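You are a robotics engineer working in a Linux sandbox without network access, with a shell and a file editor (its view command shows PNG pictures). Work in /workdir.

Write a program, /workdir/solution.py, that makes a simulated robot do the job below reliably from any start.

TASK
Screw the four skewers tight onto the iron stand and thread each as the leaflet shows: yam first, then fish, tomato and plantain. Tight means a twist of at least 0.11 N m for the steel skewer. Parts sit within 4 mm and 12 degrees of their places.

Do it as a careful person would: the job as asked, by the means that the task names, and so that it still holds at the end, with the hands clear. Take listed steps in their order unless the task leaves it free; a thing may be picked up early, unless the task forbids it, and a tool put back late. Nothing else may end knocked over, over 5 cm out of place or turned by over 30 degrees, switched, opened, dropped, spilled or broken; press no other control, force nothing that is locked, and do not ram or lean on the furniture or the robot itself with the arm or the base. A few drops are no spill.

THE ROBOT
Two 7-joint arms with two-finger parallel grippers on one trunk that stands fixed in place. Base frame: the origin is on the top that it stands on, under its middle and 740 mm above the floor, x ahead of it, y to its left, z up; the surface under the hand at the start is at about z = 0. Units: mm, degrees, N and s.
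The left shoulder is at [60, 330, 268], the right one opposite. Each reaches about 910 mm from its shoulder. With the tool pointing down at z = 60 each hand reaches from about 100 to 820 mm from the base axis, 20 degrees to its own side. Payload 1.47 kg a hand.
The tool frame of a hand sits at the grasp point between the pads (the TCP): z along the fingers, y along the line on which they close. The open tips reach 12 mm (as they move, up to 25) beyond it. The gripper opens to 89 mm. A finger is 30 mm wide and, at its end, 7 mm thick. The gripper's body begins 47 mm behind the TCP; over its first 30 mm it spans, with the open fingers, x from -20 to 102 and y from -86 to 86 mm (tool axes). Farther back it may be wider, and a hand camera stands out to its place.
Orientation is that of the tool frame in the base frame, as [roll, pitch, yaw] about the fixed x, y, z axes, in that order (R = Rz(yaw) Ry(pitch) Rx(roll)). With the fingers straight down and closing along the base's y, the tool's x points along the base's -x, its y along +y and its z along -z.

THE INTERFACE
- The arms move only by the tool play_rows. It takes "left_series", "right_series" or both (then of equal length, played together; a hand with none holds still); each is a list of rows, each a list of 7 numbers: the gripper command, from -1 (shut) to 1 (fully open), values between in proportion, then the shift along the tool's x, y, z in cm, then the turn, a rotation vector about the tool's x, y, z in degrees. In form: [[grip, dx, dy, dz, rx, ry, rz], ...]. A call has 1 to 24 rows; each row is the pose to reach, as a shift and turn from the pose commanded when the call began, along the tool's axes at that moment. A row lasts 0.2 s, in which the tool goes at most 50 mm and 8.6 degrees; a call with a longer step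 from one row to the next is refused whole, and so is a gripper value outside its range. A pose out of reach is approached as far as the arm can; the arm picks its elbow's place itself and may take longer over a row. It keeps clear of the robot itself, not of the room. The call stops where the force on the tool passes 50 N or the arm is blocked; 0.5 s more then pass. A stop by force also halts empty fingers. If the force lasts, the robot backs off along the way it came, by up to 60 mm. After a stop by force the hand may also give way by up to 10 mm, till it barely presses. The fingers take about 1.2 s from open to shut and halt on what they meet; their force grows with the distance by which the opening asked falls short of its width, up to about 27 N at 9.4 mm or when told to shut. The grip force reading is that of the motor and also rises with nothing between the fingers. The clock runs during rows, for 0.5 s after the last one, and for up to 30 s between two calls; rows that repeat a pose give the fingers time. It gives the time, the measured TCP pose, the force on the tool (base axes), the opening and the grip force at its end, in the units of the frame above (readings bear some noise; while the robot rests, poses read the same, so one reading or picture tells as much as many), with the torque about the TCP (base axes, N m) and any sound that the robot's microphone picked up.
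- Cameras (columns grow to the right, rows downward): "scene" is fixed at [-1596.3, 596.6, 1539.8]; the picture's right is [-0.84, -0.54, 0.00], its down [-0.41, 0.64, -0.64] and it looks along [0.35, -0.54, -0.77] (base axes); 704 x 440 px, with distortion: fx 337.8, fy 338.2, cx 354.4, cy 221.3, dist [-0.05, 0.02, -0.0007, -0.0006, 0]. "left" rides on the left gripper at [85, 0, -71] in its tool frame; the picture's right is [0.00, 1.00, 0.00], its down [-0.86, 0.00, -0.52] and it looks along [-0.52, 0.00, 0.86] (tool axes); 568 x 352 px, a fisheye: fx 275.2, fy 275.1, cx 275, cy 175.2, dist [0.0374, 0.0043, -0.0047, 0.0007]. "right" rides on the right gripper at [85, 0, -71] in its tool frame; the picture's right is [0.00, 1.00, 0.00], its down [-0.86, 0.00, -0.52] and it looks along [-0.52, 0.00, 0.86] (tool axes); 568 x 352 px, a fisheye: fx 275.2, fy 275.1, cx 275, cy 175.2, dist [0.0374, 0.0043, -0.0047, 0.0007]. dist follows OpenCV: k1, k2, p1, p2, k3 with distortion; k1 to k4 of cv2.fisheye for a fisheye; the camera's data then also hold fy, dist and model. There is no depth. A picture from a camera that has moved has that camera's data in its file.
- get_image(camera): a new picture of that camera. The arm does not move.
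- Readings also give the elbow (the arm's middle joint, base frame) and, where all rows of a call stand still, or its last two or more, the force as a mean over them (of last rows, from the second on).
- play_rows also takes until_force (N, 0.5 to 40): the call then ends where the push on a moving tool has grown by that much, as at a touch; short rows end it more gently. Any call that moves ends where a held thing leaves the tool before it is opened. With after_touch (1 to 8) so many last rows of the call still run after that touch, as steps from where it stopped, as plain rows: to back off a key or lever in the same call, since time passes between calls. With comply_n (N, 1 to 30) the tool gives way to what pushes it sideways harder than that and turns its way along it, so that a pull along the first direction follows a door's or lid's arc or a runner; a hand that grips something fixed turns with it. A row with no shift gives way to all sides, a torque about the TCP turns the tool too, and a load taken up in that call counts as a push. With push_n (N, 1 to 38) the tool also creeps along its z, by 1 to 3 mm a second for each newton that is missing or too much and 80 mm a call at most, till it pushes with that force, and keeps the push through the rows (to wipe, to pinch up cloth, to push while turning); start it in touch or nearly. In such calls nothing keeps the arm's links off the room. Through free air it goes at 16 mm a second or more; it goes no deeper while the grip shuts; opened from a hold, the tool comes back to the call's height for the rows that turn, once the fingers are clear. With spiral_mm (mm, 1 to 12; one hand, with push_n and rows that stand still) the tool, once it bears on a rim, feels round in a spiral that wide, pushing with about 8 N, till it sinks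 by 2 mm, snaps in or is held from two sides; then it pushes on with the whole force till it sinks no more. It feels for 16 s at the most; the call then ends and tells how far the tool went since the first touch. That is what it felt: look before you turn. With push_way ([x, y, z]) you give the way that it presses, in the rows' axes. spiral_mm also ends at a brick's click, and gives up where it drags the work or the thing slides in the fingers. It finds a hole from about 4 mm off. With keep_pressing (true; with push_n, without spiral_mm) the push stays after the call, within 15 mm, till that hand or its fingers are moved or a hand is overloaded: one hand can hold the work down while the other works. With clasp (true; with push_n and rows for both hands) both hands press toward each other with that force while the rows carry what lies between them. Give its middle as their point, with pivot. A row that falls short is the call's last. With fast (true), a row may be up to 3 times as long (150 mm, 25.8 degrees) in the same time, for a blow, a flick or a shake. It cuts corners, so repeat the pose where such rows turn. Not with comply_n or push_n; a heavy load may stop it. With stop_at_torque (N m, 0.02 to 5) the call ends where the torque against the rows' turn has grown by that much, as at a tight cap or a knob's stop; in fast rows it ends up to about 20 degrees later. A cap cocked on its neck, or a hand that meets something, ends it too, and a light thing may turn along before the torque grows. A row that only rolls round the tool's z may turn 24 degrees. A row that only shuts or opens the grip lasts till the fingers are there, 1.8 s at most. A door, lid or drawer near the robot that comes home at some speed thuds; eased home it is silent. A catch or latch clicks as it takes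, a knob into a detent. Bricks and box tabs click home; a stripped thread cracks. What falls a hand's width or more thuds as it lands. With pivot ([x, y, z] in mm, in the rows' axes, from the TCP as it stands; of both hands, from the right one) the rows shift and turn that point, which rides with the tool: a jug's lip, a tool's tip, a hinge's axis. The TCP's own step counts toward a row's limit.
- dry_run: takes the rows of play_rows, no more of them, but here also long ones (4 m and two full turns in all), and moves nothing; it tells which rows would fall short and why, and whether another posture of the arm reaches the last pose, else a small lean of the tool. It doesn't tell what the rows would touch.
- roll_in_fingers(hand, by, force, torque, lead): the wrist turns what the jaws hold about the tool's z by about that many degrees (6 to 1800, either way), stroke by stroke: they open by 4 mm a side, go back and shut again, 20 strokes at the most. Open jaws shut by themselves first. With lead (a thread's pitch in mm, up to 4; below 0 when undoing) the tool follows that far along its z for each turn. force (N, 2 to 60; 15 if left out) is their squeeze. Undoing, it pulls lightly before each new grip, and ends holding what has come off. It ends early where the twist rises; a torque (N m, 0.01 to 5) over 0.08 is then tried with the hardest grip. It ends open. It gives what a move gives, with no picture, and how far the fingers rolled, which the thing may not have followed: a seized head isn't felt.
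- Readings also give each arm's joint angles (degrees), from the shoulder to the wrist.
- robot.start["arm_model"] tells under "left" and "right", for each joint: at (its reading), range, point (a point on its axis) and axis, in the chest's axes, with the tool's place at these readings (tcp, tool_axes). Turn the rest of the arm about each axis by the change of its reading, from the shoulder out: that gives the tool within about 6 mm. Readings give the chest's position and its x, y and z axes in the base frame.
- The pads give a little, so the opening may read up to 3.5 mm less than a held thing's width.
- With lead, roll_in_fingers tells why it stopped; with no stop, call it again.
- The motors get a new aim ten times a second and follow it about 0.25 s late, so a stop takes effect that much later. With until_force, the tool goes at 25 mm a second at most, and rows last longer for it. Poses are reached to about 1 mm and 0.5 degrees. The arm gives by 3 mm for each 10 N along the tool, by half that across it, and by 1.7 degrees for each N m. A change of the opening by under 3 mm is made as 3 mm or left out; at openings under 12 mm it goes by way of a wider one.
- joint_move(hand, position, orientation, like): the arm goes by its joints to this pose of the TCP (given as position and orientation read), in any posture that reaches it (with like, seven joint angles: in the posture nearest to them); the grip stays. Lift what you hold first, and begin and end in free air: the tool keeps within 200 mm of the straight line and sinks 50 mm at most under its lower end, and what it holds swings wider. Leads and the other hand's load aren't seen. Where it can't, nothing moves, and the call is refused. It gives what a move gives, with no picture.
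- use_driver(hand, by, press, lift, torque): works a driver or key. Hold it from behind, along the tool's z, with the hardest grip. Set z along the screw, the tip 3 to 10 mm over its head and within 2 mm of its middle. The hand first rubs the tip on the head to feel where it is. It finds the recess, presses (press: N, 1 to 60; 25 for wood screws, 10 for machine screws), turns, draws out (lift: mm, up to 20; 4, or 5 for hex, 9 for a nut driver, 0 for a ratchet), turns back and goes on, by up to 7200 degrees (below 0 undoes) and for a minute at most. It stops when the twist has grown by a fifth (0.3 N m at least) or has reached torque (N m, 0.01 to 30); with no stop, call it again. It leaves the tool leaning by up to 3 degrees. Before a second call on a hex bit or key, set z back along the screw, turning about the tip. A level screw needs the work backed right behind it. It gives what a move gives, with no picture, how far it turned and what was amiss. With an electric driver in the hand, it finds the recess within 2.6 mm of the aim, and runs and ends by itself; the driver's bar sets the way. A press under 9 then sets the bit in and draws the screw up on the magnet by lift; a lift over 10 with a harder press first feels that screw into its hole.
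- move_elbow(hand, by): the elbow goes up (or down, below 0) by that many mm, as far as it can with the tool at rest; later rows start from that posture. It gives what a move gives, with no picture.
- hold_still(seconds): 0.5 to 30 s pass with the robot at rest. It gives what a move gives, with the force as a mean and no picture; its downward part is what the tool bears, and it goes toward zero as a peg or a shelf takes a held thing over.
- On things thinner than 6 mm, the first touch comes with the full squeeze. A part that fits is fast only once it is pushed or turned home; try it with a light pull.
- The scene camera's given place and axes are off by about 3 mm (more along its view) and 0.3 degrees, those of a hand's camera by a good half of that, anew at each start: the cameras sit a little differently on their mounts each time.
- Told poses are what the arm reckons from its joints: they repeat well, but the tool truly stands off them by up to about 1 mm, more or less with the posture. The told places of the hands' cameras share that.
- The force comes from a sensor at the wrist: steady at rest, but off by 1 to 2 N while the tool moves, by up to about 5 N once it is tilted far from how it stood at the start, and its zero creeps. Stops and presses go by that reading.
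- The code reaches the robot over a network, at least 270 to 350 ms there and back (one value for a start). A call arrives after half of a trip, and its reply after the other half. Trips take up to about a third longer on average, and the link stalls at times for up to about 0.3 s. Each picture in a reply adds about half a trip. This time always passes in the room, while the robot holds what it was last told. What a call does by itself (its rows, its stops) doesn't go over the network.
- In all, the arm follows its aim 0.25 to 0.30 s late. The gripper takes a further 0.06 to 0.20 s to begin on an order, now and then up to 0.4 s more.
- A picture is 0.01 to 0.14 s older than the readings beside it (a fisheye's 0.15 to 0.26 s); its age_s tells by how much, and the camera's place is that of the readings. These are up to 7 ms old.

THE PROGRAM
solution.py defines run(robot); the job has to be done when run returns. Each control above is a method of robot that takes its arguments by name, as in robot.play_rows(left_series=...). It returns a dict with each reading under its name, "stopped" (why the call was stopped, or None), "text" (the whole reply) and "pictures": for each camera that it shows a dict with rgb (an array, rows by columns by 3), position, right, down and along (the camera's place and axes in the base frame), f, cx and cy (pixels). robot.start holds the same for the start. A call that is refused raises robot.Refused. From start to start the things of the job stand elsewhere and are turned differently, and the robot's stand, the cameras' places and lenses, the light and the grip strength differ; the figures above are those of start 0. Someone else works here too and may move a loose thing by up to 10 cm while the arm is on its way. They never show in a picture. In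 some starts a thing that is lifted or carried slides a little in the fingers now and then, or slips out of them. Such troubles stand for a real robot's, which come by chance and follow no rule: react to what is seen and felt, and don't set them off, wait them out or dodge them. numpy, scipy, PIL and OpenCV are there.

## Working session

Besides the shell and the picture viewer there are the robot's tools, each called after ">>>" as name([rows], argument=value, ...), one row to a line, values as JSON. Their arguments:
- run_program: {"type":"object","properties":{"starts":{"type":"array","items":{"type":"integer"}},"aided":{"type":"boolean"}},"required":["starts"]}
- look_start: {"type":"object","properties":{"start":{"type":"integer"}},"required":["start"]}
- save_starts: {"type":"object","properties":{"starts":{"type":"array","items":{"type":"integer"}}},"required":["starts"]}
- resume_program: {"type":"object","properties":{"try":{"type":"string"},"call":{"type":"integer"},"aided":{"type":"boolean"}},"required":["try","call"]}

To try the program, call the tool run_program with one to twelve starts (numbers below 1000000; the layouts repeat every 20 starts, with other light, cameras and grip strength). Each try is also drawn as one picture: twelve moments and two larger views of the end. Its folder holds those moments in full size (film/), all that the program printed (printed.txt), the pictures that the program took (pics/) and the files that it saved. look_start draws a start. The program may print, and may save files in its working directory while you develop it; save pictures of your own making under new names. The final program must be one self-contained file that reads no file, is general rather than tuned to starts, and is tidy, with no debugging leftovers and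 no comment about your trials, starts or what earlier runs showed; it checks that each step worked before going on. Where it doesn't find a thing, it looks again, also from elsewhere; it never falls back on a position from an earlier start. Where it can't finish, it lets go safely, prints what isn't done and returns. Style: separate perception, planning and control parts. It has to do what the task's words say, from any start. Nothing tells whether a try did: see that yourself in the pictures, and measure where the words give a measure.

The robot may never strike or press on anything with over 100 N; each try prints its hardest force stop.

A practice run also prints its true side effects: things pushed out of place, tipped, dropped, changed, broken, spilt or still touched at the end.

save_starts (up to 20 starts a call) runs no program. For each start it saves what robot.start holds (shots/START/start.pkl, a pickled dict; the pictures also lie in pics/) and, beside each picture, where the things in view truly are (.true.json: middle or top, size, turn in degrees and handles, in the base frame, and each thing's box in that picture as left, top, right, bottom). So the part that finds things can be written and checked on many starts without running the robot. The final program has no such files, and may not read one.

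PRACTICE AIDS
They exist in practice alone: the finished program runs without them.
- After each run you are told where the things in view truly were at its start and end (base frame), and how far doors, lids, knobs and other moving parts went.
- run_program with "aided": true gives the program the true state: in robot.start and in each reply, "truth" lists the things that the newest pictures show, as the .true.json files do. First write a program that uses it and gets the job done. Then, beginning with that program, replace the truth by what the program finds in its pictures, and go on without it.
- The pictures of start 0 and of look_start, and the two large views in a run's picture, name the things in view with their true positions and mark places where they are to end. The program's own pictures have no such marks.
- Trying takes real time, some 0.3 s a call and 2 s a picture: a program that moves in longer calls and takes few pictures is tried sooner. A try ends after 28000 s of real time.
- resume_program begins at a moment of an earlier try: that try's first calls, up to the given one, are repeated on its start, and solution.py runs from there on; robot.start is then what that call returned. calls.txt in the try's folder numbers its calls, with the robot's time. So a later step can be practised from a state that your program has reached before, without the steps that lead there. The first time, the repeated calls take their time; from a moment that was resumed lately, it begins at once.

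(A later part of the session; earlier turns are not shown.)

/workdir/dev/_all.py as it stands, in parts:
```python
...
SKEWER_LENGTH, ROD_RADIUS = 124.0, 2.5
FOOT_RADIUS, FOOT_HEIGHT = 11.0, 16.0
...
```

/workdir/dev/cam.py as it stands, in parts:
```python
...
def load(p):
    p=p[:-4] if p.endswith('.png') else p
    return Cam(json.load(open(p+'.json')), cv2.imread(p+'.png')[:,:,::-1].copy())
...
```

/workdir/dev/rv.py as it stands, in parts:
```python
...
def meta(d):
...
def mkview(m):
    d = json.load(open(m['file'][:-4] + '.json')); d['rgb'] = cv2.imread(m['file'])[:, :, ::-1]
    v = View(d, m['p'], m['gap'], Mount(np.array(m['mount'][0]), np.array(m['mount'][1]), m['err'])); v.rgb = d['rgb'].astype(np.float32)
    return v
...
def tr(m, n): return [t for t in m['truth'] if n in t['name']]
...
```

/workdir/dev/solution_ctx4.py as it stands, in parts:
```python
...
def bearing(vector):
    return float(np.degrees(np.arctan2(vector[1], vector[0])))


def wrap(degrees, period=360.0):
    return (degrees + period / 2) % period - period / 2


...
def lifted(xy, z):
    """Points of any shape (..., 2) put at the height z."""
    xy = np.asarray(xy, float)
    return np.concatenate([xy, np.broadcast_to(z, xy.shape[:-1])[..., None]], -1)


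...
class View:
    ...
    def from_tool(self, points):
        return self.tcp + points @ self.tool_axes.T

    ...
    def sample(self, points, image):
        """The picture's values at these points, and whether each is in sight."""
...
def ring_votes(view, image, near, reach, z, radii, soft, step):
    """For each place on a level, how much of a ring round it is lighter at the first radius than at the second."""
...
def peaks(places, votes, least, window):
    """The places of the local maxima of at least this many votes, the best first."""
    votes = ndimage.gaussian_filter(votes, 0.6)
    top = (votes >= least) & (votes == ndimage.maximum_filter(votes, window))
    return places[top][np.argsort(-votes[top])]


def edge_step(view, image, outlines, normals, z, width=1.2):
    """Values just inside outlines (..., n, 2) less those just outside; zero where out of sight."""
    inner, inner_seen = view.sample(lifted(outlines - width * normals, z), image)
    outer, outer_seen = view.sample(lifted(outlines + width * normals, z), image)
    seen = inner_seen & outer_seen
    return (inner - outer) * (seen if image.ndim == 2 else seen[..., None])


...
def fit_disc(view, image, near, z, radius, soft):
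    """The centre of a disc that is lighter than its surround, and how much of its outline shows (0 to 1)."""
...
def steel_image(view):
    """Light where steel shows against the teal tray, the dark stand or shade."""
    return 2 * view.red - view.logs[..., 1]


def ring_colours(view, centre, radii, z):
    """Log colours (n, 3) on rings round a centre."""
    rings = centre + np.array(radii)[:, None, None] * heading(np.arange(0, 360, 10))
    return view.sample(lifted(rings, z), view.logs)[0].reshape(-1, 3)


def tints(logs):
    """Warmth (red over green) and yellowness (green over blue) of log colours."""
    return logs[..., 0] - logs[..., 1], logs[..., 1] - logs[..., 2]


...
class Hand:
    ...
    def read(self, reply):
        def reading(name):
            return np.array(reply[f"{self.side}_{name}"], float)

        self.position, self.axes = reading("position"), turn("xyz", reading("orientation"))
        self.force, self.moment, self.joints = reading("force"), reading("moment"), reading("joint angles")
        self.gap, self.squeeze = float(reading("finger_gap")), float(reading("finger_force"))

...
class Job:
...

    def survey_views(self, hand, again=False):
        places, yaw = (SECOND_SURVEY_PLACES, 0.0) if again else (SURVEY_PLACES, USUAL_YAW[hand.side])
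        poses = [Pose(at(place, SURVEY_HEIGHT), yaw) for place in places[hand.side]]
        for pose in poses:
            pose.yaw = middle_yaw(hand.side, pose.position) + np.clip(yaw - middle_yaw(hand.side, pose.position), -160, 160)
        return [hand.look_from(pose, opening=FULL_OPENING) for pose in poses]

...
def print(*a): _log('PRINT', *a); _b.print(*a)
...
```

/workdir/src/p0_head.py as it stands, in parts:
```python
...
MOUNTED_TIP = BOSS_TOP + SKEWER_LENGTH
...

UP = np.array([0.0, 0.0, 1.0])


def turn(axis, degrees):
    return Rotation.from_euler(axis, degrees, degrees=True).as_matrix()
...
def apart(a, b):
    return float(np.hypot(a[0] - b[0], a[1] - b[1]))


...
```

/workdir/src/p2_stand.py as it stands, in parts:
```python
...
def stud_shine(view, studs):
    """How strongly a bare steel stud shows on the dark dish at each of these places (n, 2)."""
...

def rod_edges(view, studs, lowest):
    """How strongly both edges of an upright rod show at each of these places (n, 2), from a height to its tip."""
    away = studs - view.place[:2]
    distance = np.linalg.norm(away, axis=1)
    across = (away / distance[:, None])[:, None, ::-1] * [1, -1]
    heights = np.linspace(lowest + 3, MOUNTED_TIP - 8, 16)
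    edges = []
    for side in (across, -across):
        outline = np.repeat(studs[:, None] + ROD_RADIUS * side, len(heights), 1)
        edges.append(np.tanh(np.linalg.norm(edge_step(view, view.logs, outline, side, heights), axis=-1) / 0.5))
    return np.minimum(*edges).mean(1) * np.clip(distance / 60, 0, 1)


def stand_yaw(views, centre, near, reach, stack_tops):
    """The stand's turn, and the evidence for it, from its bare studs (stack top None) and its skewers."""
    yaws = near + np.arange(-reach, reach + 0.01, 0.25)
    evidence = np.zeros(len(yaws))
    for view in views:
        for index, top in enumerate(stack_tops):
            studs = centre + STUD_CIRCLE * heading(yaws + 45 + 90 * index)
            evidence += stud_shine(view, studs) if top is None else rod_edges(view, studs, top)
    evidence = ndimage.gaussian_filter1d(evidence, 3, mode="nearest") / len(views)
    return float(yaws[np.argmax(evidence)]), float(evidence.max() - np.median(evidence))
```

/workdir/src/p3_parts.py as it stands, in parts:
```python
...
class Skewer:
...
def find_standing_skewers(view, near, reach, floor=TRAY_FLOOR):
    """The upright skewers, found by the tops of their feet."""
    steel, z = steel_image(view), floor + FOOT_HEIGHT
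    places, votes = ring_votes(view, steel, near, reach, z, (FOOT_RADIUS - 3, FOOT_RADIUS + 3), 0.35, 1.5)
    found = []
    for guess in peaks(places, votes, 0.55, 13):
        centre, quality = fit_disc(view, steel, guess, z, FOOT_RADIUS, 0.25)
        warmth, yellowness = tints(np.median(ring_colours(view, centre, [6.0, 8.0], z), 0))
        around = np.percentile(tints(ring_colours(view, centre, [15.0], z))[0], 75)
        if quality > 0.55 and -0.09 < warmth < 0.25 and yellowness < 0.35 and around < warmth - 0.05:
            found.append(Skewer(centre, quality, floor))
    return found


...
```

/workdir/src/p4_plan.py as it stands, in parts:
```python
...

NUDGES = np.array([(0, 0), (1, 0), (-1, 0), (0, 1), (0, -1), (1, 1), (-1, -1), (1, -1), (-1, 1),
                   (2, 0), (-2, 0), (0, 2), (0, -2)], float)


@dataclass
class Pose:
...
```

```bash
cd /workdir && cat > dev/t2.py <<'E'
from rv import *
M=meta('019_start422')
last={}
for m in M:
    for t in m['truth']:
        pass
m=M[-1]
for m in M[::-1]:
    s=tr(m,'skewer'); s=[t for t in s if 'stand' not in t['name']]
    if len(s)==4:
        print(m['n'],[(t['centre'],t['tilt']) for t in s]); print([(t['name'][:4],t['centre'],t['tilt']) for t in m['truth'] if np.hypot(t['centre'][0]-306,t['centre'][1]+187)<95 and 'skewer' not in t['name']]); break
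E
cd dev && python3 t2.py; cd ..; grep -n "lower_over_tip\|shows_on\|slide_of\|hole_in\|sight_st" runs/019_start422/log.txt | cut -c1-200 | tail -24
```

```text
33: 502.7 #261 sight_stand (left) -> None [ 306.9 -187. ] 2.75 err [0.9 0. ] -0.2
65: 658.4 #346 hole_in_hand (left, yam@[259.4 -21.6]/0 q1.91) -> [ 0.2 -0.   5. ] pos [258.8 -21.5  31. ] F [ 0.1 -0.1  0.1] gap 29.6 sq 6.7 q [  87   37  -37  110 -149  -44  123]
79: 678.6 #360 hole_in_hand (left, yam@[259.3  36.1]/0 q1.83) -> [ 0.2 -0.   5. ] pos [258.8  36.3  31. ] F [-0.1  0.2  0.5] gap 29.6 sq 6.1 q [  82   28  -34  122 -154  -37  120]
93: 701.4 #375 hole_in_hand (left, yam@[259.2  93.9]/6 q1.78) -> [ 0.1 -0.   5.9] pos [258.6  94.   31.9] F [-0.2  0.   0.3] gap 30.4 sq 6.9 q [  95   27  -56  134 -141  -37  105]
94: 706.4 #378 slide_of_held ([ 0.1 -0.   5.9]) -> (-0.47, 0.99) 
96: 712.7 #380 lower_over_tip (left, [ 0.1  0.  27.9], 100.00) -> True pos [ 265.7 -150.3  100.2] F [-0.2  0.   0.1] gap 30.4 sq 7.1 q [  93   61  -59   70 -130  -75  130]
97: 716.2 #383 shows_on_skewer (yam, [ 266.2 -150. ], 54.00) -> 1.00 
101: 729.6 #392 hole_in_hand (left, yam@[259.3 152.1]/0 q1.86) -> [-0.2 -0.   5.7] pos [258.6 151.8  31.7] F [-0.4  0.3  0.6] gap 30.0 sq 4.3 q [  97   24  -68  144 -138  -35   85]
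102: 736.2 #395 slide_of_held ([-0.2 -0.   5.7]) -> (-0.84, 0.99) 
104: 742.5 #397 lower_over_tip (left, [-0.2  0.  27.7], 100.00) -> True pos [ 343.2 -146.6   99.8] F [ 0.   0.2 -0.1] gap 30.0 sq 4.2 q [  74   65  -45   49 -139  -78  134]
121: 787.9 #425 sight_stand (right) -> None [ 307.7 -185.9] 2.25 err [1.7 1.1] -0.8
124: 801.4 #434 hole_in_hand (right, fish@[ 420.3 -345.7]/9 q1.54) -> [ 1.  -0.   5.8] pos [ 420.4 -346.7   30.8] F [0.1 0.  0.5] gap 28.9 sq 7.1 q [  42    5  -44  152    8   25 -108]
125: 806.6 #437 slide_of_held ([ 1.  -0.   5.8]) -> (0.19, 0.99) 
127: 812.7 #439 lower_over_tip (right, [ 1.  0. 27.], 100.00) -> True pos [ 267.  -149.8   98.8] F [0.2 0.1 0. ] gap 28.9 sq 6.1 q [ 50 -27 -10 166  -7  41 -47]
128: 816.0 #442 shows_on_skewer (fish, [ 267.3 -148.6], 75.00) -> 1.00 
130: 823.3 #446 sight_stand (right) -> None [ 307.4 -186. ] 2.25 err [1.4 1. ] -0.8
133: 835.4 #454 hole_in_hand (right, tomato@[ 425.  -411.6]/0 q2.00) -> [ 0.1 -0.   1.8] pos [ 425.2 -412.1   30.8] F [ 0.2 -0.1  0.2] gap 28.1 sq 4.2 q [  39    9  -50  148   16   26 -114]
134: 840.8 #457 slide_of_held ([ 0.1 -0.   1.8]) -> (-0.43, 0.97) 
136: 862.6 #472 lower_over_tip (right, [ 0.1  0.  26.8], 103.30) -> True pos [ 266.7 -148.7  105.5] F [-0.2  0.1  0.1] gap 28.1 sq 4.2 q [ 51 -28 -10 165  -7  43 -46]
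137: 865.8 #475 shows_on_skewer (tomato, [ 267.1 -148.7], 100.00) -> 0.93 
151: 891.8 #490 hole_in_hand (left, plantain@[323.3 -21.8]/0 q1.93) -> [0.4 0.  7.2] pos [323.6 -21.5  31.2] F [-0.5  0.1  0.6] gap 31.6 sq 5.9 q [  85   46  -48  102 -137  -52  108]
152: 896.2 #493 slide_of_held ([0.4 0.  7.2]) -> (-0.58, 0.99) 
154: 913.3 #505 lower_over_tip (left, [ 0.4  0.  27.2], 128.70) -> True pos [ 266.4 -149.   131.2] F [-0.7 -0.4  1.7] gap 31.6 sq 6.2 q [  91   56  -53   68 -137  -76  134]
155: 916.5 #508 shows_on_skewer (plantain, [ 266.2 -150. ], 120.00) -> 0.93 
```

```bash
cd /workdir && cat > dev/t2.py <<'E'
from rv import *
M=meta('019_start422')
for m in M:
    if m['n']>370 and m['tag'] in('sits_on_skewer','sight_stand'):
        print(m['n'],m['tag'],[(t['name'][:5],t['centre'],t['tilt']) for t in m['truth'] if np.hypot(t['centre'][0]-306,t['centre'][1]+187)<95 and 'stand' not in t['name']])
E
cd dev && python3 t2.py | cut -c1-600 | awk 'NR%2==1'; python3 rv.py 019_start422:383,400,442,508
```

```text
383 sits_on_skewer [('yam c', [266.0, -149.0, 47.0], 6), ('yam c', [277.0, -126.0, 23.0], 90), ('yam c', [258.0, -180.0, 18.0], 0)]
425 sight_stand [('yam c', [344.0, -146.0, 43.0], 0), ('yam c', [266.0, -149.0, 47.0], 6), ('yam c', [277.0, -126.0, 23.0], 90), ('yam c', [258.0, -180.0, 18.0], 0)]
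444 sight_stand [('yam c', [344.0, -146.0, 43.0], 0), ('yam c', [266.0, -150.0, 47.0], 6), ('yam c', [277.0, -126.0, 23.0], 90), ('yam c', [258.0, -180.0, 18.0], 0), ('fish ', [266.0, -149.0, 69.0], 5)]
475 sits_on_skewer [('yam c', [344.0, -146.0, 43.0], 0), ('yam c', [266.0, -150.0, 47.0], 6), ('yam c', [277.0, -126.0, 23.0], 90), ('yam c', [258.0, -180.0, 18.0], 0), ('fish ', [265.0, -149.0, 69.0], 6), ('cherr', [266.0, -150.0, 92.0], 5)]
/workdir/runs/019_start422/pics/433_left.png sits_on_skewer [ 265.6 -149.7  192.1]
/workdir/runs/019_start422/pics/445_left.png slip_on [ 342.9 -145.4  192.4]
/workdir/runs/019_start422/pics/494_right.png sits_on_skewer [ 266.5 -150.1  191. ]
/workdir/runs/019_start422/pics/562_left.png sits_on_skewer [ 265.8 -148.8  192.2]
```

View /workdir/pics/a.png

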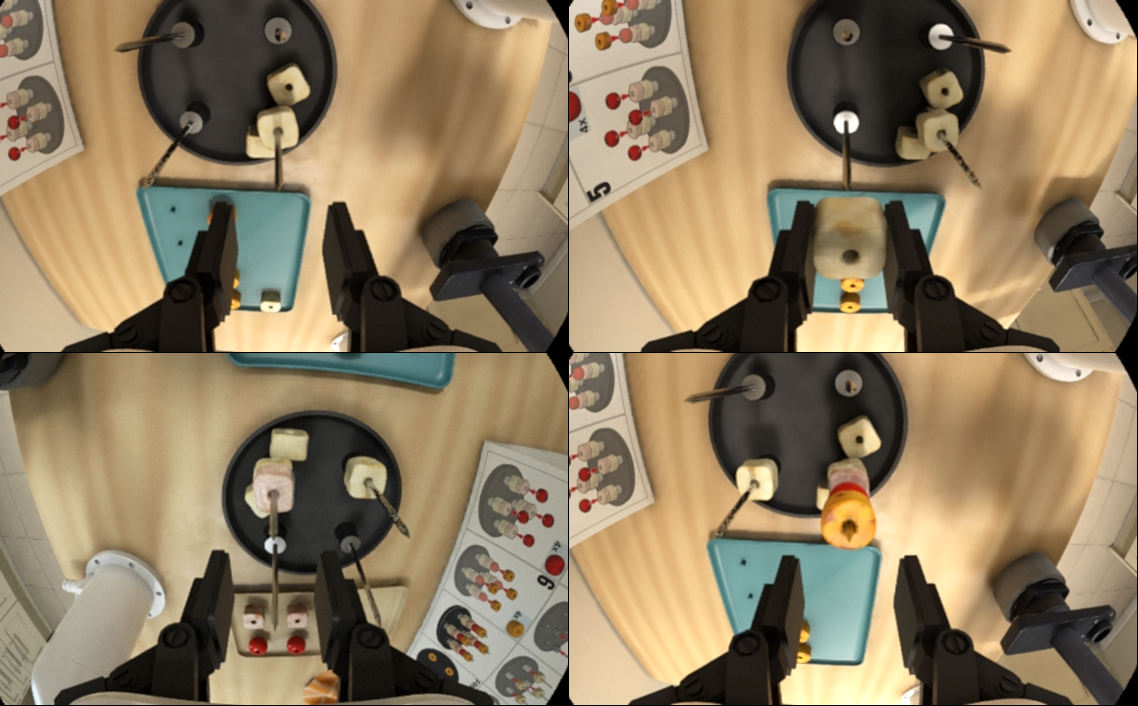

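```bash
cd /workdir && grep -l "left the tool" runs/*/printed.txt runs/*/log.txt 2>/dev/null | head -30; grep -h -B2 -A3 "left the tool" runs/01[0-8]*/printed.txt runs/01[0-8]*/log.txt 2>/dev/null | cut -c1-220 | head -60; ls runs | sed 's/_start.*//' | uniq -c | tr '\n' ' '; grep -h "slide_of_held" runs/01[789]*/log.txt | awk '{print $(NF-1)}' | tr -d '(,' | sort -n | awk '{a[NR]=$1} END{print NR, a[1],a[2],a[int(NR/2)],a[NR-8],a[NR-7],a[NR-6],a[NR-5],a[NR-4],a[NR-3],a[NR-2],a[NR-1],a[NR]}'
```

```text
runs/006_start0/printed.txt
runs/019_start420/printed.txt
runs/019_start427/printed.txt
runs/014_start200/log.txt
runs/014_start201/log.txt
runs/014_start202/log.txt
runs/014_start204/log.txt
runs/014_start205/log.txt
runs/014_start206/log.txt
runs/014_start207/log.txt
runs/014_start208/log.txt
runs/014_start210/log.txt
runs/019_start420/log.txt
runs/019_start427/log.txt
MOVED yam [209.  86.   0.] {'name': 'yam chunk', 'centre': [233.0, 68.0, 15.0], 'size': [31.0, 31.0, 22.0], 'yaw': -91.0, 'tilt': 0, 'foot_top_z': [4.0, 26.0]}
STOPPED stopped in row 5 (left hand): the force on the tool changed by as much as was asked; the commanded pose now lies on the row's line, as far along as the tool got
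STOPPED stopped in row 3 (left hand): the held thing left the tool; the commanded pose is now the measured one
CARRY yam 6 lost [([0.0, -0.0, 35.0], 1, 5.6), ([1.0, -1.0, 108.0], 0, 0.0)]
    [([209.0, 202.0, 15.0], -90.0, 0), ([209.0, 144.0, 15.0], -90.0, 0), ([234.0, 67.0, 15.0], -91.0, 0), ([209.0, 28.0, 15.0], -90.0, 0)] 292.0
CARRY yam 2.5 ok [([0.0, 0.0, 16.0], 0, 3.5), ([0.0, -1.0, 16.0], 0, 3.0), ([-0.0, 0.0, 16.0], 0, 3.8), ([-1.0, -0.0, 16.0], 0, 3.3), ([-1.0, -0.0, 16.0], 0, 3.4)]
--
STOPPED stopped in row 4 (left hand): the force on the tool passed its limit at 50 N (the readings are from after the stop); the commanded pose is now the measured one
CARRY plantain 3.5 ok [([-0.0, -0.0, 17.0], 0, 3.8), ([-0.0, 0.0, 17.0], 0, 3.8), ([-0.0, 0.0, 17.0], 0, 4.0), ([-0.0, 0.0, 16.0], 0, 3.8), ([-0.0, 0.0, 21.0], 5, 5.2)]
STOPPED stopped in row 8 (left hand): the held thing left the tool; the commanded pose is now the measured one
   EXTRA ['stops so far: 1, the hardest at 50 N']
   EXTRA ['stops so far: 1, the hardest at 50 N']
   EXTRA ['stops so far: 1, the hardest at 50 N']
--
CARRY yam 3.5 ok [([-0.0, -0.0, 16.0], 0, 7.1), ([0.0, 1.0, 15.0], 0, 7.1), ([0.0, 0.0, 16.0], 0, 7.4), ([-0.0, 1.0, 15.0], 0, 7.0), ([1.0, -0.0, 16.0], 0, 6.9)]
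CARRY yam 6 ok [([-0.0, 1.0, 16.0], 0, 13.1), ([0.0, -0.0, 16.0], 0, 12.7), ([0.0, 1.0, 16.0], 0, 13.0), ([0.0, 1.0, 17.0], 0, 12.5), ([1.0, 0.0, 16.0], 0, 12.3)]
STOPPED stopped in row 4 (left hand): the held thing left the tool; the commanded pose is now the measured one
CARRY plantain 2.5 lost [([0.0, 1.0, 17.0], 0, 3.6), ([1.0, 0.0, 17.0], 0, 3.9), ([1.0, 0.0, 17.0], 0, 3.0), ([1.0, 1.0, 17.0], 0, 3.5), ([5.0, -26.0, 36.0], 0, 0.1)]
    [([347.0, 149.0, 14.0], -85.0, 0), ([322.0, 95.0, 14.0], -90.0, 0), ([340.0, 35.0, 14.0], 171.0, 0)] 343.7
STOPPED stopped in row 4 (left hand): the held thing left the tool; the commanded pose is now the measured one
CARRY plantain 3.5 lost [([-1.0, 0.0, 17.0], 0, 5.3), ([-0.0, 0.0, 16.0], 0, 5.4), ([-0.0, 1.0, 17.0], 0, 4.8), ([-0.0, 0.0, 17.0], 0, 5.3), ([7.0, -25.0, 36.0], 0, 0.0)]
    [([347.0, 149.0, 14.0], -85.0, 0), ([347.0, 88.0, 14.0], -87.0, 0), ([367.0, 21.0, 14.0], 170.0, 0)] 358.5
CARRY plantain 6 ok [([0.0, 0.0, 17.0], 0, 11.1), ([0.0, -0.0, 17.0], 0, 10.8), ([-0.0, 1.0, 17.0], 0, 10.6), ([-1.0, -0.0, 17.0], 0, 10.7), ([0.0, 0.0, 17.0], 0, 10.5)]
--
CARRY yam 3.5 ok [([-0.0, -0.0, 17.0], 0, 8.1), ([0.0, 0.0, 17.0], 0, 8.0), ([1.0, -0.0, 17.0], 0, 8.4), ([1.0, 0.0, 17.0], 0, 7.9), ([0.0, -0.0, 17.0], 0, 7.7)]
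CARRY yam 6 ok [([1.0, 0.0, 17.0], 0, 15.5), ([1.0, 0.0, 16.0], 0, 15.5), ([1.0, 0.0, 17.0], 0, 15.1), ([0.0, -1.0, 17.0], 0, 15.2), ([1.0, 0.0, 17.0], 0, 15.2)]
STOPPED stopped in row 4 (left hand): the held thing left the tool; the commanded pose is now the measured one
CARRY plantain 2.5 ok [([-0.0, 1.0, 18.0], 0, 3.8), ([0.0, -0.0, 17.0], 0, 3.8), ([0.0, -0.0, 18.0], 0, 3.8), ([1.0, 0.0, 18.0], 0, 3.4), ([6.0, -12.0, 36.0], 0, 0.1)]
CARRY plantain 3.5 ok [([1.0, 0.0, 17.0], 0, 6.2), ([1.0, -0.0, 17.0], 0, 6.3), ([1.0, 0.0, 16.0], 0, 7.0), ([1.0, -0.0, 17.0], 0, 6.0), ([2.0, -0.0, 17.0], 0, 6.0)]
CARRY plantain 6 ok [([1.0, 0.0, 17.0], 0, 12.7), ([1.0, -0.0, 17.0], 0, 12.7), ([1.0, -1.0, 17.0], 0, 12.6), ([1.0, 0.0, 17.0], 0, 12.9), ([0.0, 0.0, 17.0], 0, 12.8)]
--
CARRY fish 3.5 ok [([1.0, 0.0, 16.0], 0, 8.3), ([1.0, 0.0, 17.0], 0, 8.0), ([2.0, 1.0, 16.0], 0, 8.3), ([2.0, 0.0, 17.0], 0, 9.1), ([2.0, 0.0, 16.0], 0, 7.7)]
CARRY fish 6 ok [([1.0, 1.0, 16.0], 0, 15.5), ([1.0, 1.0, 17.0], 0, 15.4), ([2.0, 0.0, 17.0], 0, 15.7), ([2.0, 0.0, 17.0], 0, 15.8), ([1.0, 1.0, 17.0], 0, 15.5)]
STOPPED stopped in row 1 (right hand): the held thing left the tool; the commanded pose is now the measured one
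CARRY tomato 2.5 ok [([0.0, 0.0, 14.0], 0, 0.1), ([1.0, 1.0, 14.0], 0, 0.6), ([1.0, 0.0, 14.0], 0, 0.3), ([1.0, 0.0, 14.0], 0, 0.0), ([1.0, 0.0, 14.0], 0, 0.1)]
CARRY tomato 3.5 ok [([1.0, 0.0, 15.0], 0, 4.7), ([1.0, 0.0, 15.0], 0, 5.0), ([1.0, -0.0, 15.0], 0, 4.6), ([1.0, 0.0, 15.0], 1, 4.4), ([0.0, 0.0, 15.0], 0, 5.3)]
CARRY tomato 6 ok [([-0.0, 0.0, 14.0], 0, 10.1), ([1.0, -0.0, 15.0], 0, 10.4), ([1.0, 1.0, 15.0], 0, 10.3), ([1.0, 1.0, 15.0], 0, 10.4), ([-0.0, 0.0, 14.0], 0, 9.8)]
--
STOPPED stopped in row 4 (left hand): the force on the tool passed its limit at 50 N (the readings are from after the stop); the commanded pose is now the measured one
CARRY plantain 2.5 ok [([1.0, -0.0, 17.0], 0, 3.4), ([1.0, -0.0, 18.0], 0, 3.3), ([1.0, -0.0, 17.0], 0, 3.8), ([0.0, -0.0, 17.0], 0, 3.8), ([0.0, -0.0, 28.0], 1, 3.1)]
STOPPED stopped in row 6 (left hand): the held thing left the tool; the commanded pose is now the measured one
   EXTRA ['stops so far: 1, the hardest at 50 N']
   EXTRA ['stops so far: 1, the hardest at 50 N']
   EXTRA ['stops so far: 1, the hardest at 50 N']
--
CARRY yam 3.5 ok [([1.0, 0.0, 16.0], 0, 9.1), ([0.0, -0.0, 15.0], 0, 8.6), ([0.0, -0.0, 15.0], 0, 8.1), ([0.0, -0.0, 16.0], 0, 8.6), ([0.0, 0.0, 16.0], 0, 8.8)]
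CARRY yam 6 ok [([0.0, -0.0, 16.0], 0, 14.8), ([-0.0, 0.0, 16.0], 0, 15.8), ([-0.0, 0.0, 15.0], 0, 15.4), ([-1.0, -0.0, 15.0], 0, 15.5), ([-0.0, -0.0, 15.0], 0, 14.8)]
STOPPED stopped in row 4 (left hand): the held thing left the tool; the commanded pose is now the measured one
CARRY plantain 2.5 ok [([0.0, -1.0, 17.0], 0, 3.0), ([-1.0, 0.0, 17.0], 0, 3.6), ([-0.0, -0.0, 17.0], 0, 3.6), ([0.0, -1.0, 17.0], 0, 3.6), ([6.0, -11.0, 36.0], 0, 0.1)]
STOPPED stopped in row 4 (left hand): the force on the tool passed its limit at 50 N (the readings are from after the stop); the commanded pose is now the measured one
CARRY plantain 3.5 ok [([0.0, -0.0, 17.0], 0, 6.8), ([0.0, -0.0, 17.0], 0, 7.5), ([-0.0, 0.0, 17.0], 0, 7.2), ([0.0, -0.0, 17.0], 0, 6.8), ([0.0, -0.0, 20.0], 2, 7.2)]
--
   EXTRA ['stops so far: 1, the hardest at 50 N']
   EXTRA ['stops so far: 1, the hardest at 50 N']
STOPPED stopped in row 1 (right hand): the held thing left the tool; the commanded pose is now the measured one
   EXTRA ['stops so far: 1, the hardest at 50 N']
   EXTRA ['stops so far: 1, the hardest at 50 N']
   EXTRA ['stops so far: 1, the hardest at 50 N']
--
CARRY yam 3.5 ok [([1.0, -0.0, 16.0], 0, 6.7), ([0.0, 0.0, 16.0], 0, 7.0), ([0.0, -0.0, 16.0], 0, 6.0), ([1.0, -0.0, 16.0], 0, 6.3), ([0.0, -0.0, 16.0], 0, 6.7)]
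      1 002       1 003       1 004       1 005       1 006       1 007       1 008       1 009       1 010       1 011       1 012       2 013      12 014      10 015       2 017       2 018      10 019       1 020 173 -2.03 -1.62 -0.10 0.43 0.45 0.46 0.54 0.54 0.69 1.08 1.15 1.16
```

```bash
cd /workdir && cat > dev/t3.py <<'E'
from rv import *
import pickle
def rod_ev(view, c, floor=4):
    away = c - view.place[:2]; d=np.linalg.norm(away); across=(away/d)[::-1]*[1,-1]
    heights=np.linspace(floor+FOOT_HEIGHT+8, floor+SKEWER_LENGTH-12,16); best=0; frac=0
    for sh in (-1.5,-0.75,0,0.75,1.5):
        e=[]
        for side in (across,-across):
            out=np.repeat((c+sh*across+ROD_RADIUS*side)[None,None],16,1)
            st=np.linalg.norm(edge_step(view,view.logs,out,side,heights),axis=-1)[0]
            e.append(np.tanh(st/0.5))
        seen=view.sample(lifted(np.repeat(c[None,None],16,1),heights),view.red)[1][0]
        v=np.minimum(*e)[seen].mean() if seen.sum()>3 else -1
        best=max(best,v)
    return best,d,seen.sum()
rows=[]
for d in sorted(glob.glob('/workdir/runs/01[789]_*')):
    M=meta(d)
    lay=int(d.split('start')[1])%20
    T=[]
    for f in glob.glob(f'/workdir/shots/{lay}/pics/*.true.json'):
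        J=json.load(open(f)); J=J if isinstance(J,list) else J.get('things',J)
        T+=[t.get('centre') or t.get('middle') for t in J if 'skewer' in t['name'] and 'stand' not in t['name']]
    T=np.array(T)[:,:2]
    ms=[m for m in M if m['tag'] in('survey_views','confirm')]
    ms=ms[:14]+ms[14::6]
    for m in ms:
        v=mkview(m); steel=steel_image(v); near=v.from_tool(np.array([-20.,0,0]))[:2]
        places,votes=ring_votes(v,steel,near,220 if m['tag']!='confirm' else 90,20,(8,14),0.35,1.5)
        for g in peaks(places,votes,0.55,13):
            c,q=fit_disc(v,steel,g,20,11,0.25)
            if q<0.5: continue
            w,y=tints(np.median(ring_colours(v,c,[6.,8.],20),0))
            if not(-0.15<w<0.3 and y<0.4): continue
            ar=np.percentile(tints(ring_colours(v,c,[15.],20))[0],75)
            r,dist,ns=rod_ev(v,c)
            rows.append((d[-3:],m['n'],m['tag'][:4],np.hypot(*(T-c).T).min()<4,c,q,w,y,ar,r,dist,ns))
pickle.dump(rows,open('sk.pkl','wb'))
for name,sel in(('true',True),('false',False)):
    A=np.array([r[5:] for r in rows if r[3]==sel]); print(name,len(A))
    for i,k in enumerate('q w y around rod dist nseen'.split()): print('  ',k,np.percentile(A[:,i],[0,2,10,50,90,98,100]))
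E
cd dev && time python3 t3.py
```

```text
Traceback (most recent call last):
  File "/workdir/dev/t3.py", line 18, in <module>
    M=meta(d)
  File "/workdir/dev/rv.py", line 16, in meta
    m['err'] = np.array([k for k in M if k['side'] == m['side']][-1]['mount'][2])
                        ~~~~~~~~~~~~~~~~~~~~~~~~~~~~~~~~~~~~~~~~~~~~^^^^^^^^^
KeyError: 'mount'

real	0m0.731s
user	0m0.866s
sys	0m0.056s
```

```bash
cd /workdir/dev && sed -i "s#runs/01\[789\]_\*#runs/01[89]_*#" t3.py && time python3 t3.py
```

```text
Traceback (most recent call last):
  File "/workdir/dev/t3.py", line 24, in <module>
    T=np.array(T)[:,:2]
      ~~~~~~~~~~~^^^^^^
IndexError: too many indices for array: array is 1-dimensional, but 2 were indexed

real	0m0.745s
user	0m0.869s
sys	0m0.068s
```

```bash
cd /workdir/dev && python3 - <<'E'
s=open('t3.py').read()
a=s.index("    T=[]"); b=s.index("    ms=[m")
s=s[:a]+"""    import re
    line=[l for l in open(d+'/log.txt') if 'first_look' in l][0]
    T=np.array([[float(x) for x in g.split()] for g in re.findall(r'sk@\\[([^\\]]*)\\]',line)]); assert len(T)==4,(d,T)
"""+s[b:]
open('t3.py','w').write(s)
E
time python3 t3.py
```

```text
true 222
   q [0.54 0.57 0.63 0.85 0.97 0.98 0.99]
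   w [-0.04 -0.03 -0.    0.03  0.1   0.11  0.12]
   y [-0.03 -0.01 -0.    0.07  0.15  0.18  0.2 ]
   around [-0.41 -0.29 -0.19 -0.12 -0.05 -0.04 -0.03]
   rod [0.   0.55 0.67 0.8  0.87 0.92 0.96]
   dist [  8.35  12.75  60.66 105.53 216.53 261.17 310.34]
   nseen [ 0. 16. 16. 16. 16. 16. 16.]
false 887
   q [0.5  0.5  0.51 0.56 0.65 0.9  0.99]
   w [-0.15 -0.14 -0.05  0.11  0.19  0.25  0.29]
   y [-0.06  0.02  0.1   0.26  0.35  0.38  0.4 ]
   around [-0.17 -0.14 -0.04  0.11  0.2   0.27  0.4 ]
   rod [0.   0.02 0.04 0.17 0.3  0.66 0.9 ]
   dist [ 18.7   48.45  65.01 156.49 234.81 293.38 340.09]
   nseen [ 1.  4. 15. 16. 16. 16. 16.]
real	0m21.975s
user	0m21.011s
sys	0m0.879s
```

```bash
cd /workdir/dev && python3 - <<'E'
import pickle,numpy as np
np.set_printoptions(precision=1,suppress=True)
R=pickle.load(open('sk.pkl','rb'))
f=lambda r:'%s #%d %s %s q%.2f w%.2f y%.2f ar%.2f rod%.2f d%.0f n%d'%(r[0],r[1],r[2],r[4],*r[5:])
print('true low rod'); [print(' ',f(r)) for r in R if r[3] and r[9]<0.62]
print('false high rod'); [print(' ',f(r)) for r in R if not r[3] and r[9]>0.42]
E
```

```text
true low rod
  409 #30 surv [337.8 195.4] q0.85 w0.04 y0.10 ar-0.19 rod0.58 d250 n16
  409 #30 surv [337.7 137.5] q0.83 w0.04 y0.07 ar-0.16 rod0.58 d192 n16
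  420 #21 surv [337.4 144.4] q0.83 w0.02 y0.09 ar-0.12 rod0.60 d199 n16
  421 #7 surv [386.9 -22.8] q0.83 w0.04 y0.12 ar-0.23 rod0.59 d58 n16
  422 #37 surv [388.4 -22.1] q0.72 w0.01 y0.08 ar-0.23 rod0.56 d59 n16
  422 #52 surv [385.4 153.4] q0.81 w0.07 y0.17 ar-0.38 rod0.62 d220 n11
  422 #52 surv [386.5  37.5] q0.71 w0.02 y0.14 ar-0.41 rod0.60 d290 n16
  422 #52 surv [385.9  95.2] q0.60 w0.05 y0.16 ar-0.40 rod0.00 d251 n0
  422 #197 conf [387.7  93.7] q0.96 w0.09 y0.16 ar-0.30 rod0.51 d84 n16
  422 #197 conf [387.5 154.2] q0.80 w0.08 y0.19 ar-0.12 rod0.46 d144 n16
  425 #8 surv [388.9 -17.2] q0.82 w0.09 y0.19 ar-0.17 rod0.50 d61 n16
  429 #21 surv [338.9 135.4] q0.84 w0.03 y0.10 ar-0.20 rod0.57 d193 n16
  429 #21 surv [338.3 193.5] q0.82 w0.03 y0.14 ar-0.23 rod0.61 d251 n16
  430 #7 surv [386.1 -21.9] q0.83 w0.08 y0.16 ar-0.15 rod0.54 d59 n16
false high rod
  409 #462 surv [198.6 -58.4] q0.99 w0.01 y-0.00 ar0.10 rod0.83 d137 n16
  409 #462 surv [279.2 -48.6] q0.90 w0.06 y0.08 ar0.09 rod0.79 d57 n16
  409 #462 surv [ 292.7 -124.1] q0.62 w0.12 y0.34 ar0.14 rod0.61 d105 n16
  409 #510 surv [280.7 -48.2] q0.94 w0.06 y0.11 ar0.08 rod0.87 d49 n16
  409 #532 surv [280.7 -47.9] q0.92 w0.06 y0.12 ar0.08 rod0.87 d49 n16
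  409 #554 surv [280.4 -48.3] q0.92 w0.06 y0.11 ar0.08 rod0.86 d50 n16
  409 #576 surv [280.5 -47.8] q0.92 w0.07 y0.11 ar0.09 rod0.88 d50 n16
  409 #598 surv [280.4 -48. ] q0.93 w0.06 y0.11 ar0.07 rod0.88 d50 n16
  409 #619 surv [279.3 -49. ] q0.89 w0.06 y0.08 ar0.09 rod0.82 d56 n16
  409 #619 surv [ 292.4 -124.5] q0.62 w0.11 y0.33 ar0.14 rod0.56 d105 n16
  409 #750 surv [193.3 252.2] q0.58 w0.07 y0.25 ar0.09 rod0.42 d223 n6
  409 #772 surv [212.6 266.8] q0.61 w0.08 y0.28 ar0.08 rod0.42 d224 n4
  409 #816 surv [212.5 266.7] q0.60 w0.09 y0.27 ar0.08 rod0.46 d225 n4
  409 #838 surv [213.3 266.5] q0.59 w0.08 y0.27 ar0.08 rod0.48 d225 n4
  409 #880 surv [280.4 -48.1] q0.91 w0.06 y0.10 ar0.08 rod0.90 d49 n16
  409 #902 surv [280.6 -48.1] q0.91 w0.06 y0.11 ar0.08 rod0.90 d49 n16
  409 #924 surv [280.2 -48.7] q0.91 w0.06 y0.11 ar0.08 rod0.89 d49 n16
  409 #946 surv [280.  -48.1] q0.90 w0.06 y0.10 ar0.08 rod0.86 d50 n16
  409 #968 surv [280.1 -48.7] q0.91 w0.06 y0.11 ar0.08 rod0.90 d50 n16
  409 #990 surv [280.2 -48.5] q0.92 w0.06 y0.11 ar0.08 rod0.87 d49 n16
  420 #115 surv [ 207.3 -197.9] q0.99 w0.06 y0.11 ar0.15 rod0.73 d122 n16
  420 #117 surv [ 207.1 -204.4] q0.98 w0.00 y0.04 ar0.15 rod0.68 d216 n5
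  425 #364 surv [ 294.1 -231.4] q0.62 w0.15 y0.37 ar0.14 rod0.51 d58 n16
  429 #19 surv [215.4 264.3] q0.60 w0.10 y0.35 ar0.09 rod0.43 d223 n4
  430 #429 surv [ 326.2 -217.8] q0.96 w0.07 y0.10 ar0.13 rod0.65 d194 n16
  430 #429 surv [ 245.  -222.2] q0.91 w-0.00 y0.01 ar0.10 rod0.68 d214 n15
  430 #429 surv [ 240.7 -140.5] q0.98 w0.07 y0.10 ar0.12 rod0.67 d145 n16
  432 #7 surv [ 493.3 -158. ] q0.55 w0.08 y0.21 ar0.07 rod0.55 d212 n16
```

```bash
cd /workdir && python3 - <<'E'
import re
def sub(f,a,b,n=1):
    s=open(f).read(); assert s.count(a)==n,(f,a,s.count(a)); open(f,'w').write(s.replace(a,b))
sub('src/p2_stand.py','''def rod_edges(view, studs, lowest):
    """How strongly both edges of an upright rod show at each of these places (n, 2), from a height to its tip."""
    away = studs - view.place[:2]
    distance = np.linalg.norm(away, axis=1)
    across = (away / distance[:, None])[:, None, ::-1] * [1, -1]
    heights = np.linspace(lowest + 3, MOUNTED_TIP - 8, 16)
    edges = []
    for side in (across, -across):
        outline = np.repeat(studs[:, None] + ROD_RADIUS * side, len(heights), 1)
        edges.append(np.tanh(np.linalg.norm(edge_step(view, view.logs, outline, side, heights), axis=-1) / 0.5))
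    return np.minimum(*edges).mean(1) * np.clip(distance / 60, 0, 1)
''','''def rod_edges(view, places, lowest, tip):
    """How strongly both edges of an upright rod show at each of these places (n, 2), from a height to its tip."""
    away = places - view.place[:2]
    across = (away / np.linalg.norm(away, axis=1)[:, None])[:, None, ::-1] * [1, -1]
    heights = np.linspace(lowest + 3, tip - 8, 16)
    edges = []
    for side in (across, -across):
        outline = np.repeat(places[:, None] + ROD_RADIUS * side, len(heights), 1)
        edges.append(np.tanh(np.linalg.norm(edge_step(view, view.logs, outline, side, heights), axis=-1) / 0.5))
    return np.minimum(*edges).mean(1)
''')
sub('src/p2_stand.py','''            evidence += stud_shine(view, studs) if top is None else rod_edges(view, studs, top)
''','''            side_on = np.clip(np.linalg.norm(studs - view.place[:2], axis=1) / 60, 0, 1)
            evidence += stud_shine(view, studs) if top is None else side_on * rod_edges(view, studs, top, MOUNTED_TIP)
''')
sub('src/p3_parts.py','''        if quality > 0.55 and -0.09 < warmth < 0.25 and yellowness < 0.35 and around < warmth - 0.05:
            found.append(Skewer(centre, quality, floor))
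''','''        if quality > 0.55 and -0.12 < warmth < 0.25 and yellowness < 0.35:
            rod = rod_edges(view, centre + 0.75 * NUDGES, z + 5, floor + SKEWER_LENGTH).max()
            if rod > 0.5 or quality > 0.8 and around < warmth - 0.05:
                found.append(Skewer(centre, quality, floor))
''')
sub('src/p4_plan.py','''NUDGES = np.array([(0, 0), (1, 0), (-1, 0), (0, 1), (0, -1), (1, 1), (-1, -1), (1, -1), (-1, 1),
                   (2, 0), (-2, 0), (0, 2), (0, -2)], float)


''','\n')
sub('src/p0_head.py','''UP = np.array([0.0, 0.0, 1.0])
''','''UP = np.array([0.0, 0.0, 1.0])
NUDGES = np.array([(0, 0), (1, 0), (-1, 0), (0, 1), (0, -1), (1, 1), (-1, -1), (1, -1), (-1, 1),
                   (2, 0), (-2, 0), (0, 2), (0, -2)], float)
''')
E
cat > dev/t4.py <<'E'
from rv import *
import re
n=miss=0; false=[]
for d in sorted(glob.glob('/workdir/runs/01[89]_*')):
    M=meta(d)
    line=[l for l in open(d+'/log.txt') if 'first_look' in l][0]
    T=np.array([[float(x) for x in g.split()] for g in re.findall(r'sk@\[([^\]]*)\]',line)])
    S=np.array(tr(M[5],'stand')[0]['centre'][:2]) if tr(M[5],'stand') else None
    ms=[m for m in M if m['tag'] in('survey_views','confirm')]
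    for m in ms[:16]+ms[16::4]:
        v=mkview(m); near=v.from_tool(np.array([-20.,0,0]))[:2]
        F=find_standing_skewers(v,near,220 if m['tag']!='confirm' else 90)
        for f in F:
            if np.hypot(*(T-f.place).T).min()<7: n+=1
            elif S is None or apart(S,f.place)>97: false.append((d[-3:],m['n'],f.place,round(f.quality,2)))
        if m['tag']=='confirm' and abs(m['p'][2]-175)<2 and not any(apart(f.place,m['p'])<6 for f in F): print('miss',d[-3:],m['n'])
print(n,false)
E
cd dev && python3 t4.py
```

```text
240 []
```

```bash
cd /workdir && cat > dev/t5.py <<'E'
from rv import *
for d in sorted(glob.glob('/workdir/runs/'+sys.argv[1])):
    M=meta(d); out={}
    for m in M:
        st=tr(m,'stand')
        if not st: continue
        st=st[0]
        for t in m['truth']:
            if t is not st and apart(t['centre'],st['centre'])<70 and 35<t['centre'][2]<118 and m['tag']=='sits_on_skewer':
                k=int(((bearing(np.array(t['centre'][:2])-st['centre'][:2])-st['yaw'])%360)//90)
                out[(t['name'][:4],k)]=(round(wrap(t['yaw']-st['yaw'],90)),t['tilt'],t['centre'][2])
    print(d[-3:],' | '.join(n+' '+' '.join('%d/%d'%out[(n,k)][:2] if (n,k) in out else '-' for k in range(4)) for n in('yam ','fish','cher','plan')))
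E
cd dev && python3 t5.py '019_*'
```

```text
420 yam  0/0 1/0 2/0 0/0 | fish -2/0 -1/0 -3/0 2/0 | cher 0/0 -1/0 0/0 0/0 | plan 0/0 -1/0 - -1/0
421 yam  1/0 1/0 13/0 0/0 | fish 1/0 1/0 1/0 5/0 | cher 1/0 0/0 1/0 1/0 | plan 1/0 - 1/0 1/0
422 yam  - 0/0 9/6 - | fish - - 2/6 - | cher - - 4/5 - | plan - - - -
423 yam  3/0 -1/0 -1/0 -1/0 | fish 0/0 -1/0 0/0 0/0 | cher -9/0 -10/0 -9/0 -10/0 | plan -1/0 - -2/0 0/0
425 yam  -2/0 -3/0 4/0 0/0 | fish 3/0 2/0 0/0 -1/0 | cher -9/0 -11/0 -10/0 -10/0 | plan - 2/0 2/0 30/0
427 yam  1/0 1/0 7/0 1/0 | fish -7/0 3/0 1/0 -1/0 | cher -7/0 -2/0 0/0 -1/0 | plan 1/0 1/0 0/0 -
429 yam  0/0 0/0 4/0 7/0 | fish 29/0 0/0 -2/0 2/0 | cher 0/0 0/0 0/0 -1/0 | plan 1/0 0/0 -29/0 1/0
430 yam  1/0 9/0 0/0 - | fish 1/0 0/0 1/0 - | cher -3/0 -3/0 -3/0 - | plan -9/0 0/0 31/0 -
431 yam  0/0 0/0 5/0 0/0 | fish 0/0 0/0 -7/0 -1/0 | cher -3/0 -3/0 -1/0 -3/0 | plan 2/0 3/0 1/0 -
432 yam  0/0 0/0 2/0 0/0 | fish 0/0 -2/0 0/0 -1/0 | cher 0/0 1/0 0/0 0/0 | plan 0/0 -1/0 -1/0 -
```

```bash
cd /workdir && cat > dev/t6.py <<'E'
from rv import *
for d in sorted(glob.glob('/workdir/runs/'+sys.argv[1])):
    M=meta(d)
    for i,m in enumerate(M):
        if m['tag']=='slip_on':
            held=[t for t in m['truth'] if t['centre'][2]>150]
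            nx=[k for k in M[i+1:i+5] if k['tag']=='sits_on_skewer']
            if not held or not nx or not tr(m,'stand'): continue
            h=held[0]; st=tr(m,'stand')[0]
            end=[t for t in nx[0]['truth'] if t['name']==h['name'] and apart(t['centre'],h['centre'])<8]
            if not end: continue
            a,b=wrap(h['yaw']-st['yaw'],90),wrap(end[0]['yaw']-st['yaw'],90)
            if h['name'][:3] in('yam','fis') and max(abs(a),abs(b))>4.5: print(d[-3:],m['n'],h['name'],'held %.0f tilt %d end %.0f'%(a,h['tilt'],b),'off',np.array(h['centre'][:2])-end[0]['centre'][:2])
E
cd dev && python3 t6.py '019_*'; grep -n "fish" ../runs/019_start429/log.txt | grep -v survey | cut -c1-190 | sed -n '2,40p' | grep "grip_piece\|confirm"
```

```text
420 379 yam chunk held -5 tilt 0 end 2 off [0. 1.]
421 355 yam chunk held -1 tilt 1 end 13 off [ 0. -2.]
421 397 fish chunk held -5 tilt 0 end 5 off [0. 0.]
422 378 yam chunk held -5 tilt 0 end 8 off [ 0. -1.]
422 437 fish chunk held -5 tilt 0 end 0 off [ 0. -1.]
423 387 fish chunk held -6 tilt 0 end 0 off [ 0. -1.]
427 336 yam chunk held -2 tilt 0 end 7 off [0. 0.]
427 502 fish chunk held 2 tilt 0 end -7 off [ 0. -1.]
429 342 yam chunk held -3 tilt 0 end 7 off [1. 0.]
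429 455 fish chunk held 3 tilt 0 end 29 off [-3.  0.]
430 593 yam chunk held -3 tilt 0 end 9 off [ 1. -1.]
431 338 yam chunk held -2 tilt 0 end 5 off [2. 0.]
431 383 fish chunk held -5 tilt 0 end -1 off [0. 0.]
431 419 fish chunk held 3 tilt 0 end -7 off [0. 0.]
432 411 fish chunk held -5 tilt 0 end -1 off [ 1. -1.]
90: 850.7 #426 confirm (right, fish@[ 371.5 -261.5]/3 q1.56) -> True 
91: 859.8 #431 grip_piece (right, Grip(fish@[ 371.5 -261.5]/3 q1.56 -87 lean 0 open 43)) -> None pos [ 371.4 -261.    30.1] F [-0.7  0.6  0.7] gap 28.4 sq 7.5 q [-25  -3  39 160   6  23 -85]
98: 882.3 #445 confirm (right, fish@[ 313.4 -261.7]/-3 q1.54) -> True 
99: 891.6 #450 grip_piece (right, Grip(fish@[ 313.4 -261.7]/-3 q1.54 -93 lean 0 open 43)) -> None pos [ 313.4 -261.3   30.5] F [-0.2  0.7  0.5] gap 28.4 sq 6.0 q [-19 -16  42 170  26  24 -90
106: 913.4 #464 confirm (right, fish@[ 255.7 -261.9]/-3 q1.62) -> True 
107: 923.0 #469 grip_piece (right, Grip(fish@[ 255.7 -261.9]/-3 q1.62 -93 lean 0 open 43)) -> None pos [ 255.  -262.6   30.5] F [-0.1  0.7  0.5] gap 28.4 sq 7.3 q [  5 -28  25 181  26  28 -8
114: 948.4 #484 confirm (right, fish@[ 198.2 -261.8]/0 q1.62) -> True 
115: 956.0 #488 grip_piece (right, Grip(fish@[ 198.2 -261.8]/0 q1.62 -180 lean -18 open 43)) -> None pos [ 203.2 -262.3   33.8] F [-0.6 -0.1  0.5] gap 31.3 sq 5.4 q [-13 -29  41 174  33  51 
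118: 971.6 #496 confirm (right, fish@[ 312.7 -261.5]/0 q1.58) -> True 
119: 981.0 #501 grip_piece (right, Grip(fish@[ 312.7 -261.5]/0 q1.58 -90 lean 0 open 43)) -> None pos [ 312.6 -261.3   31.3] F [0.  0.5 0.5] gap 28.1 sq 6.2 q [  2 -14  17 171  10  23 -81]
```

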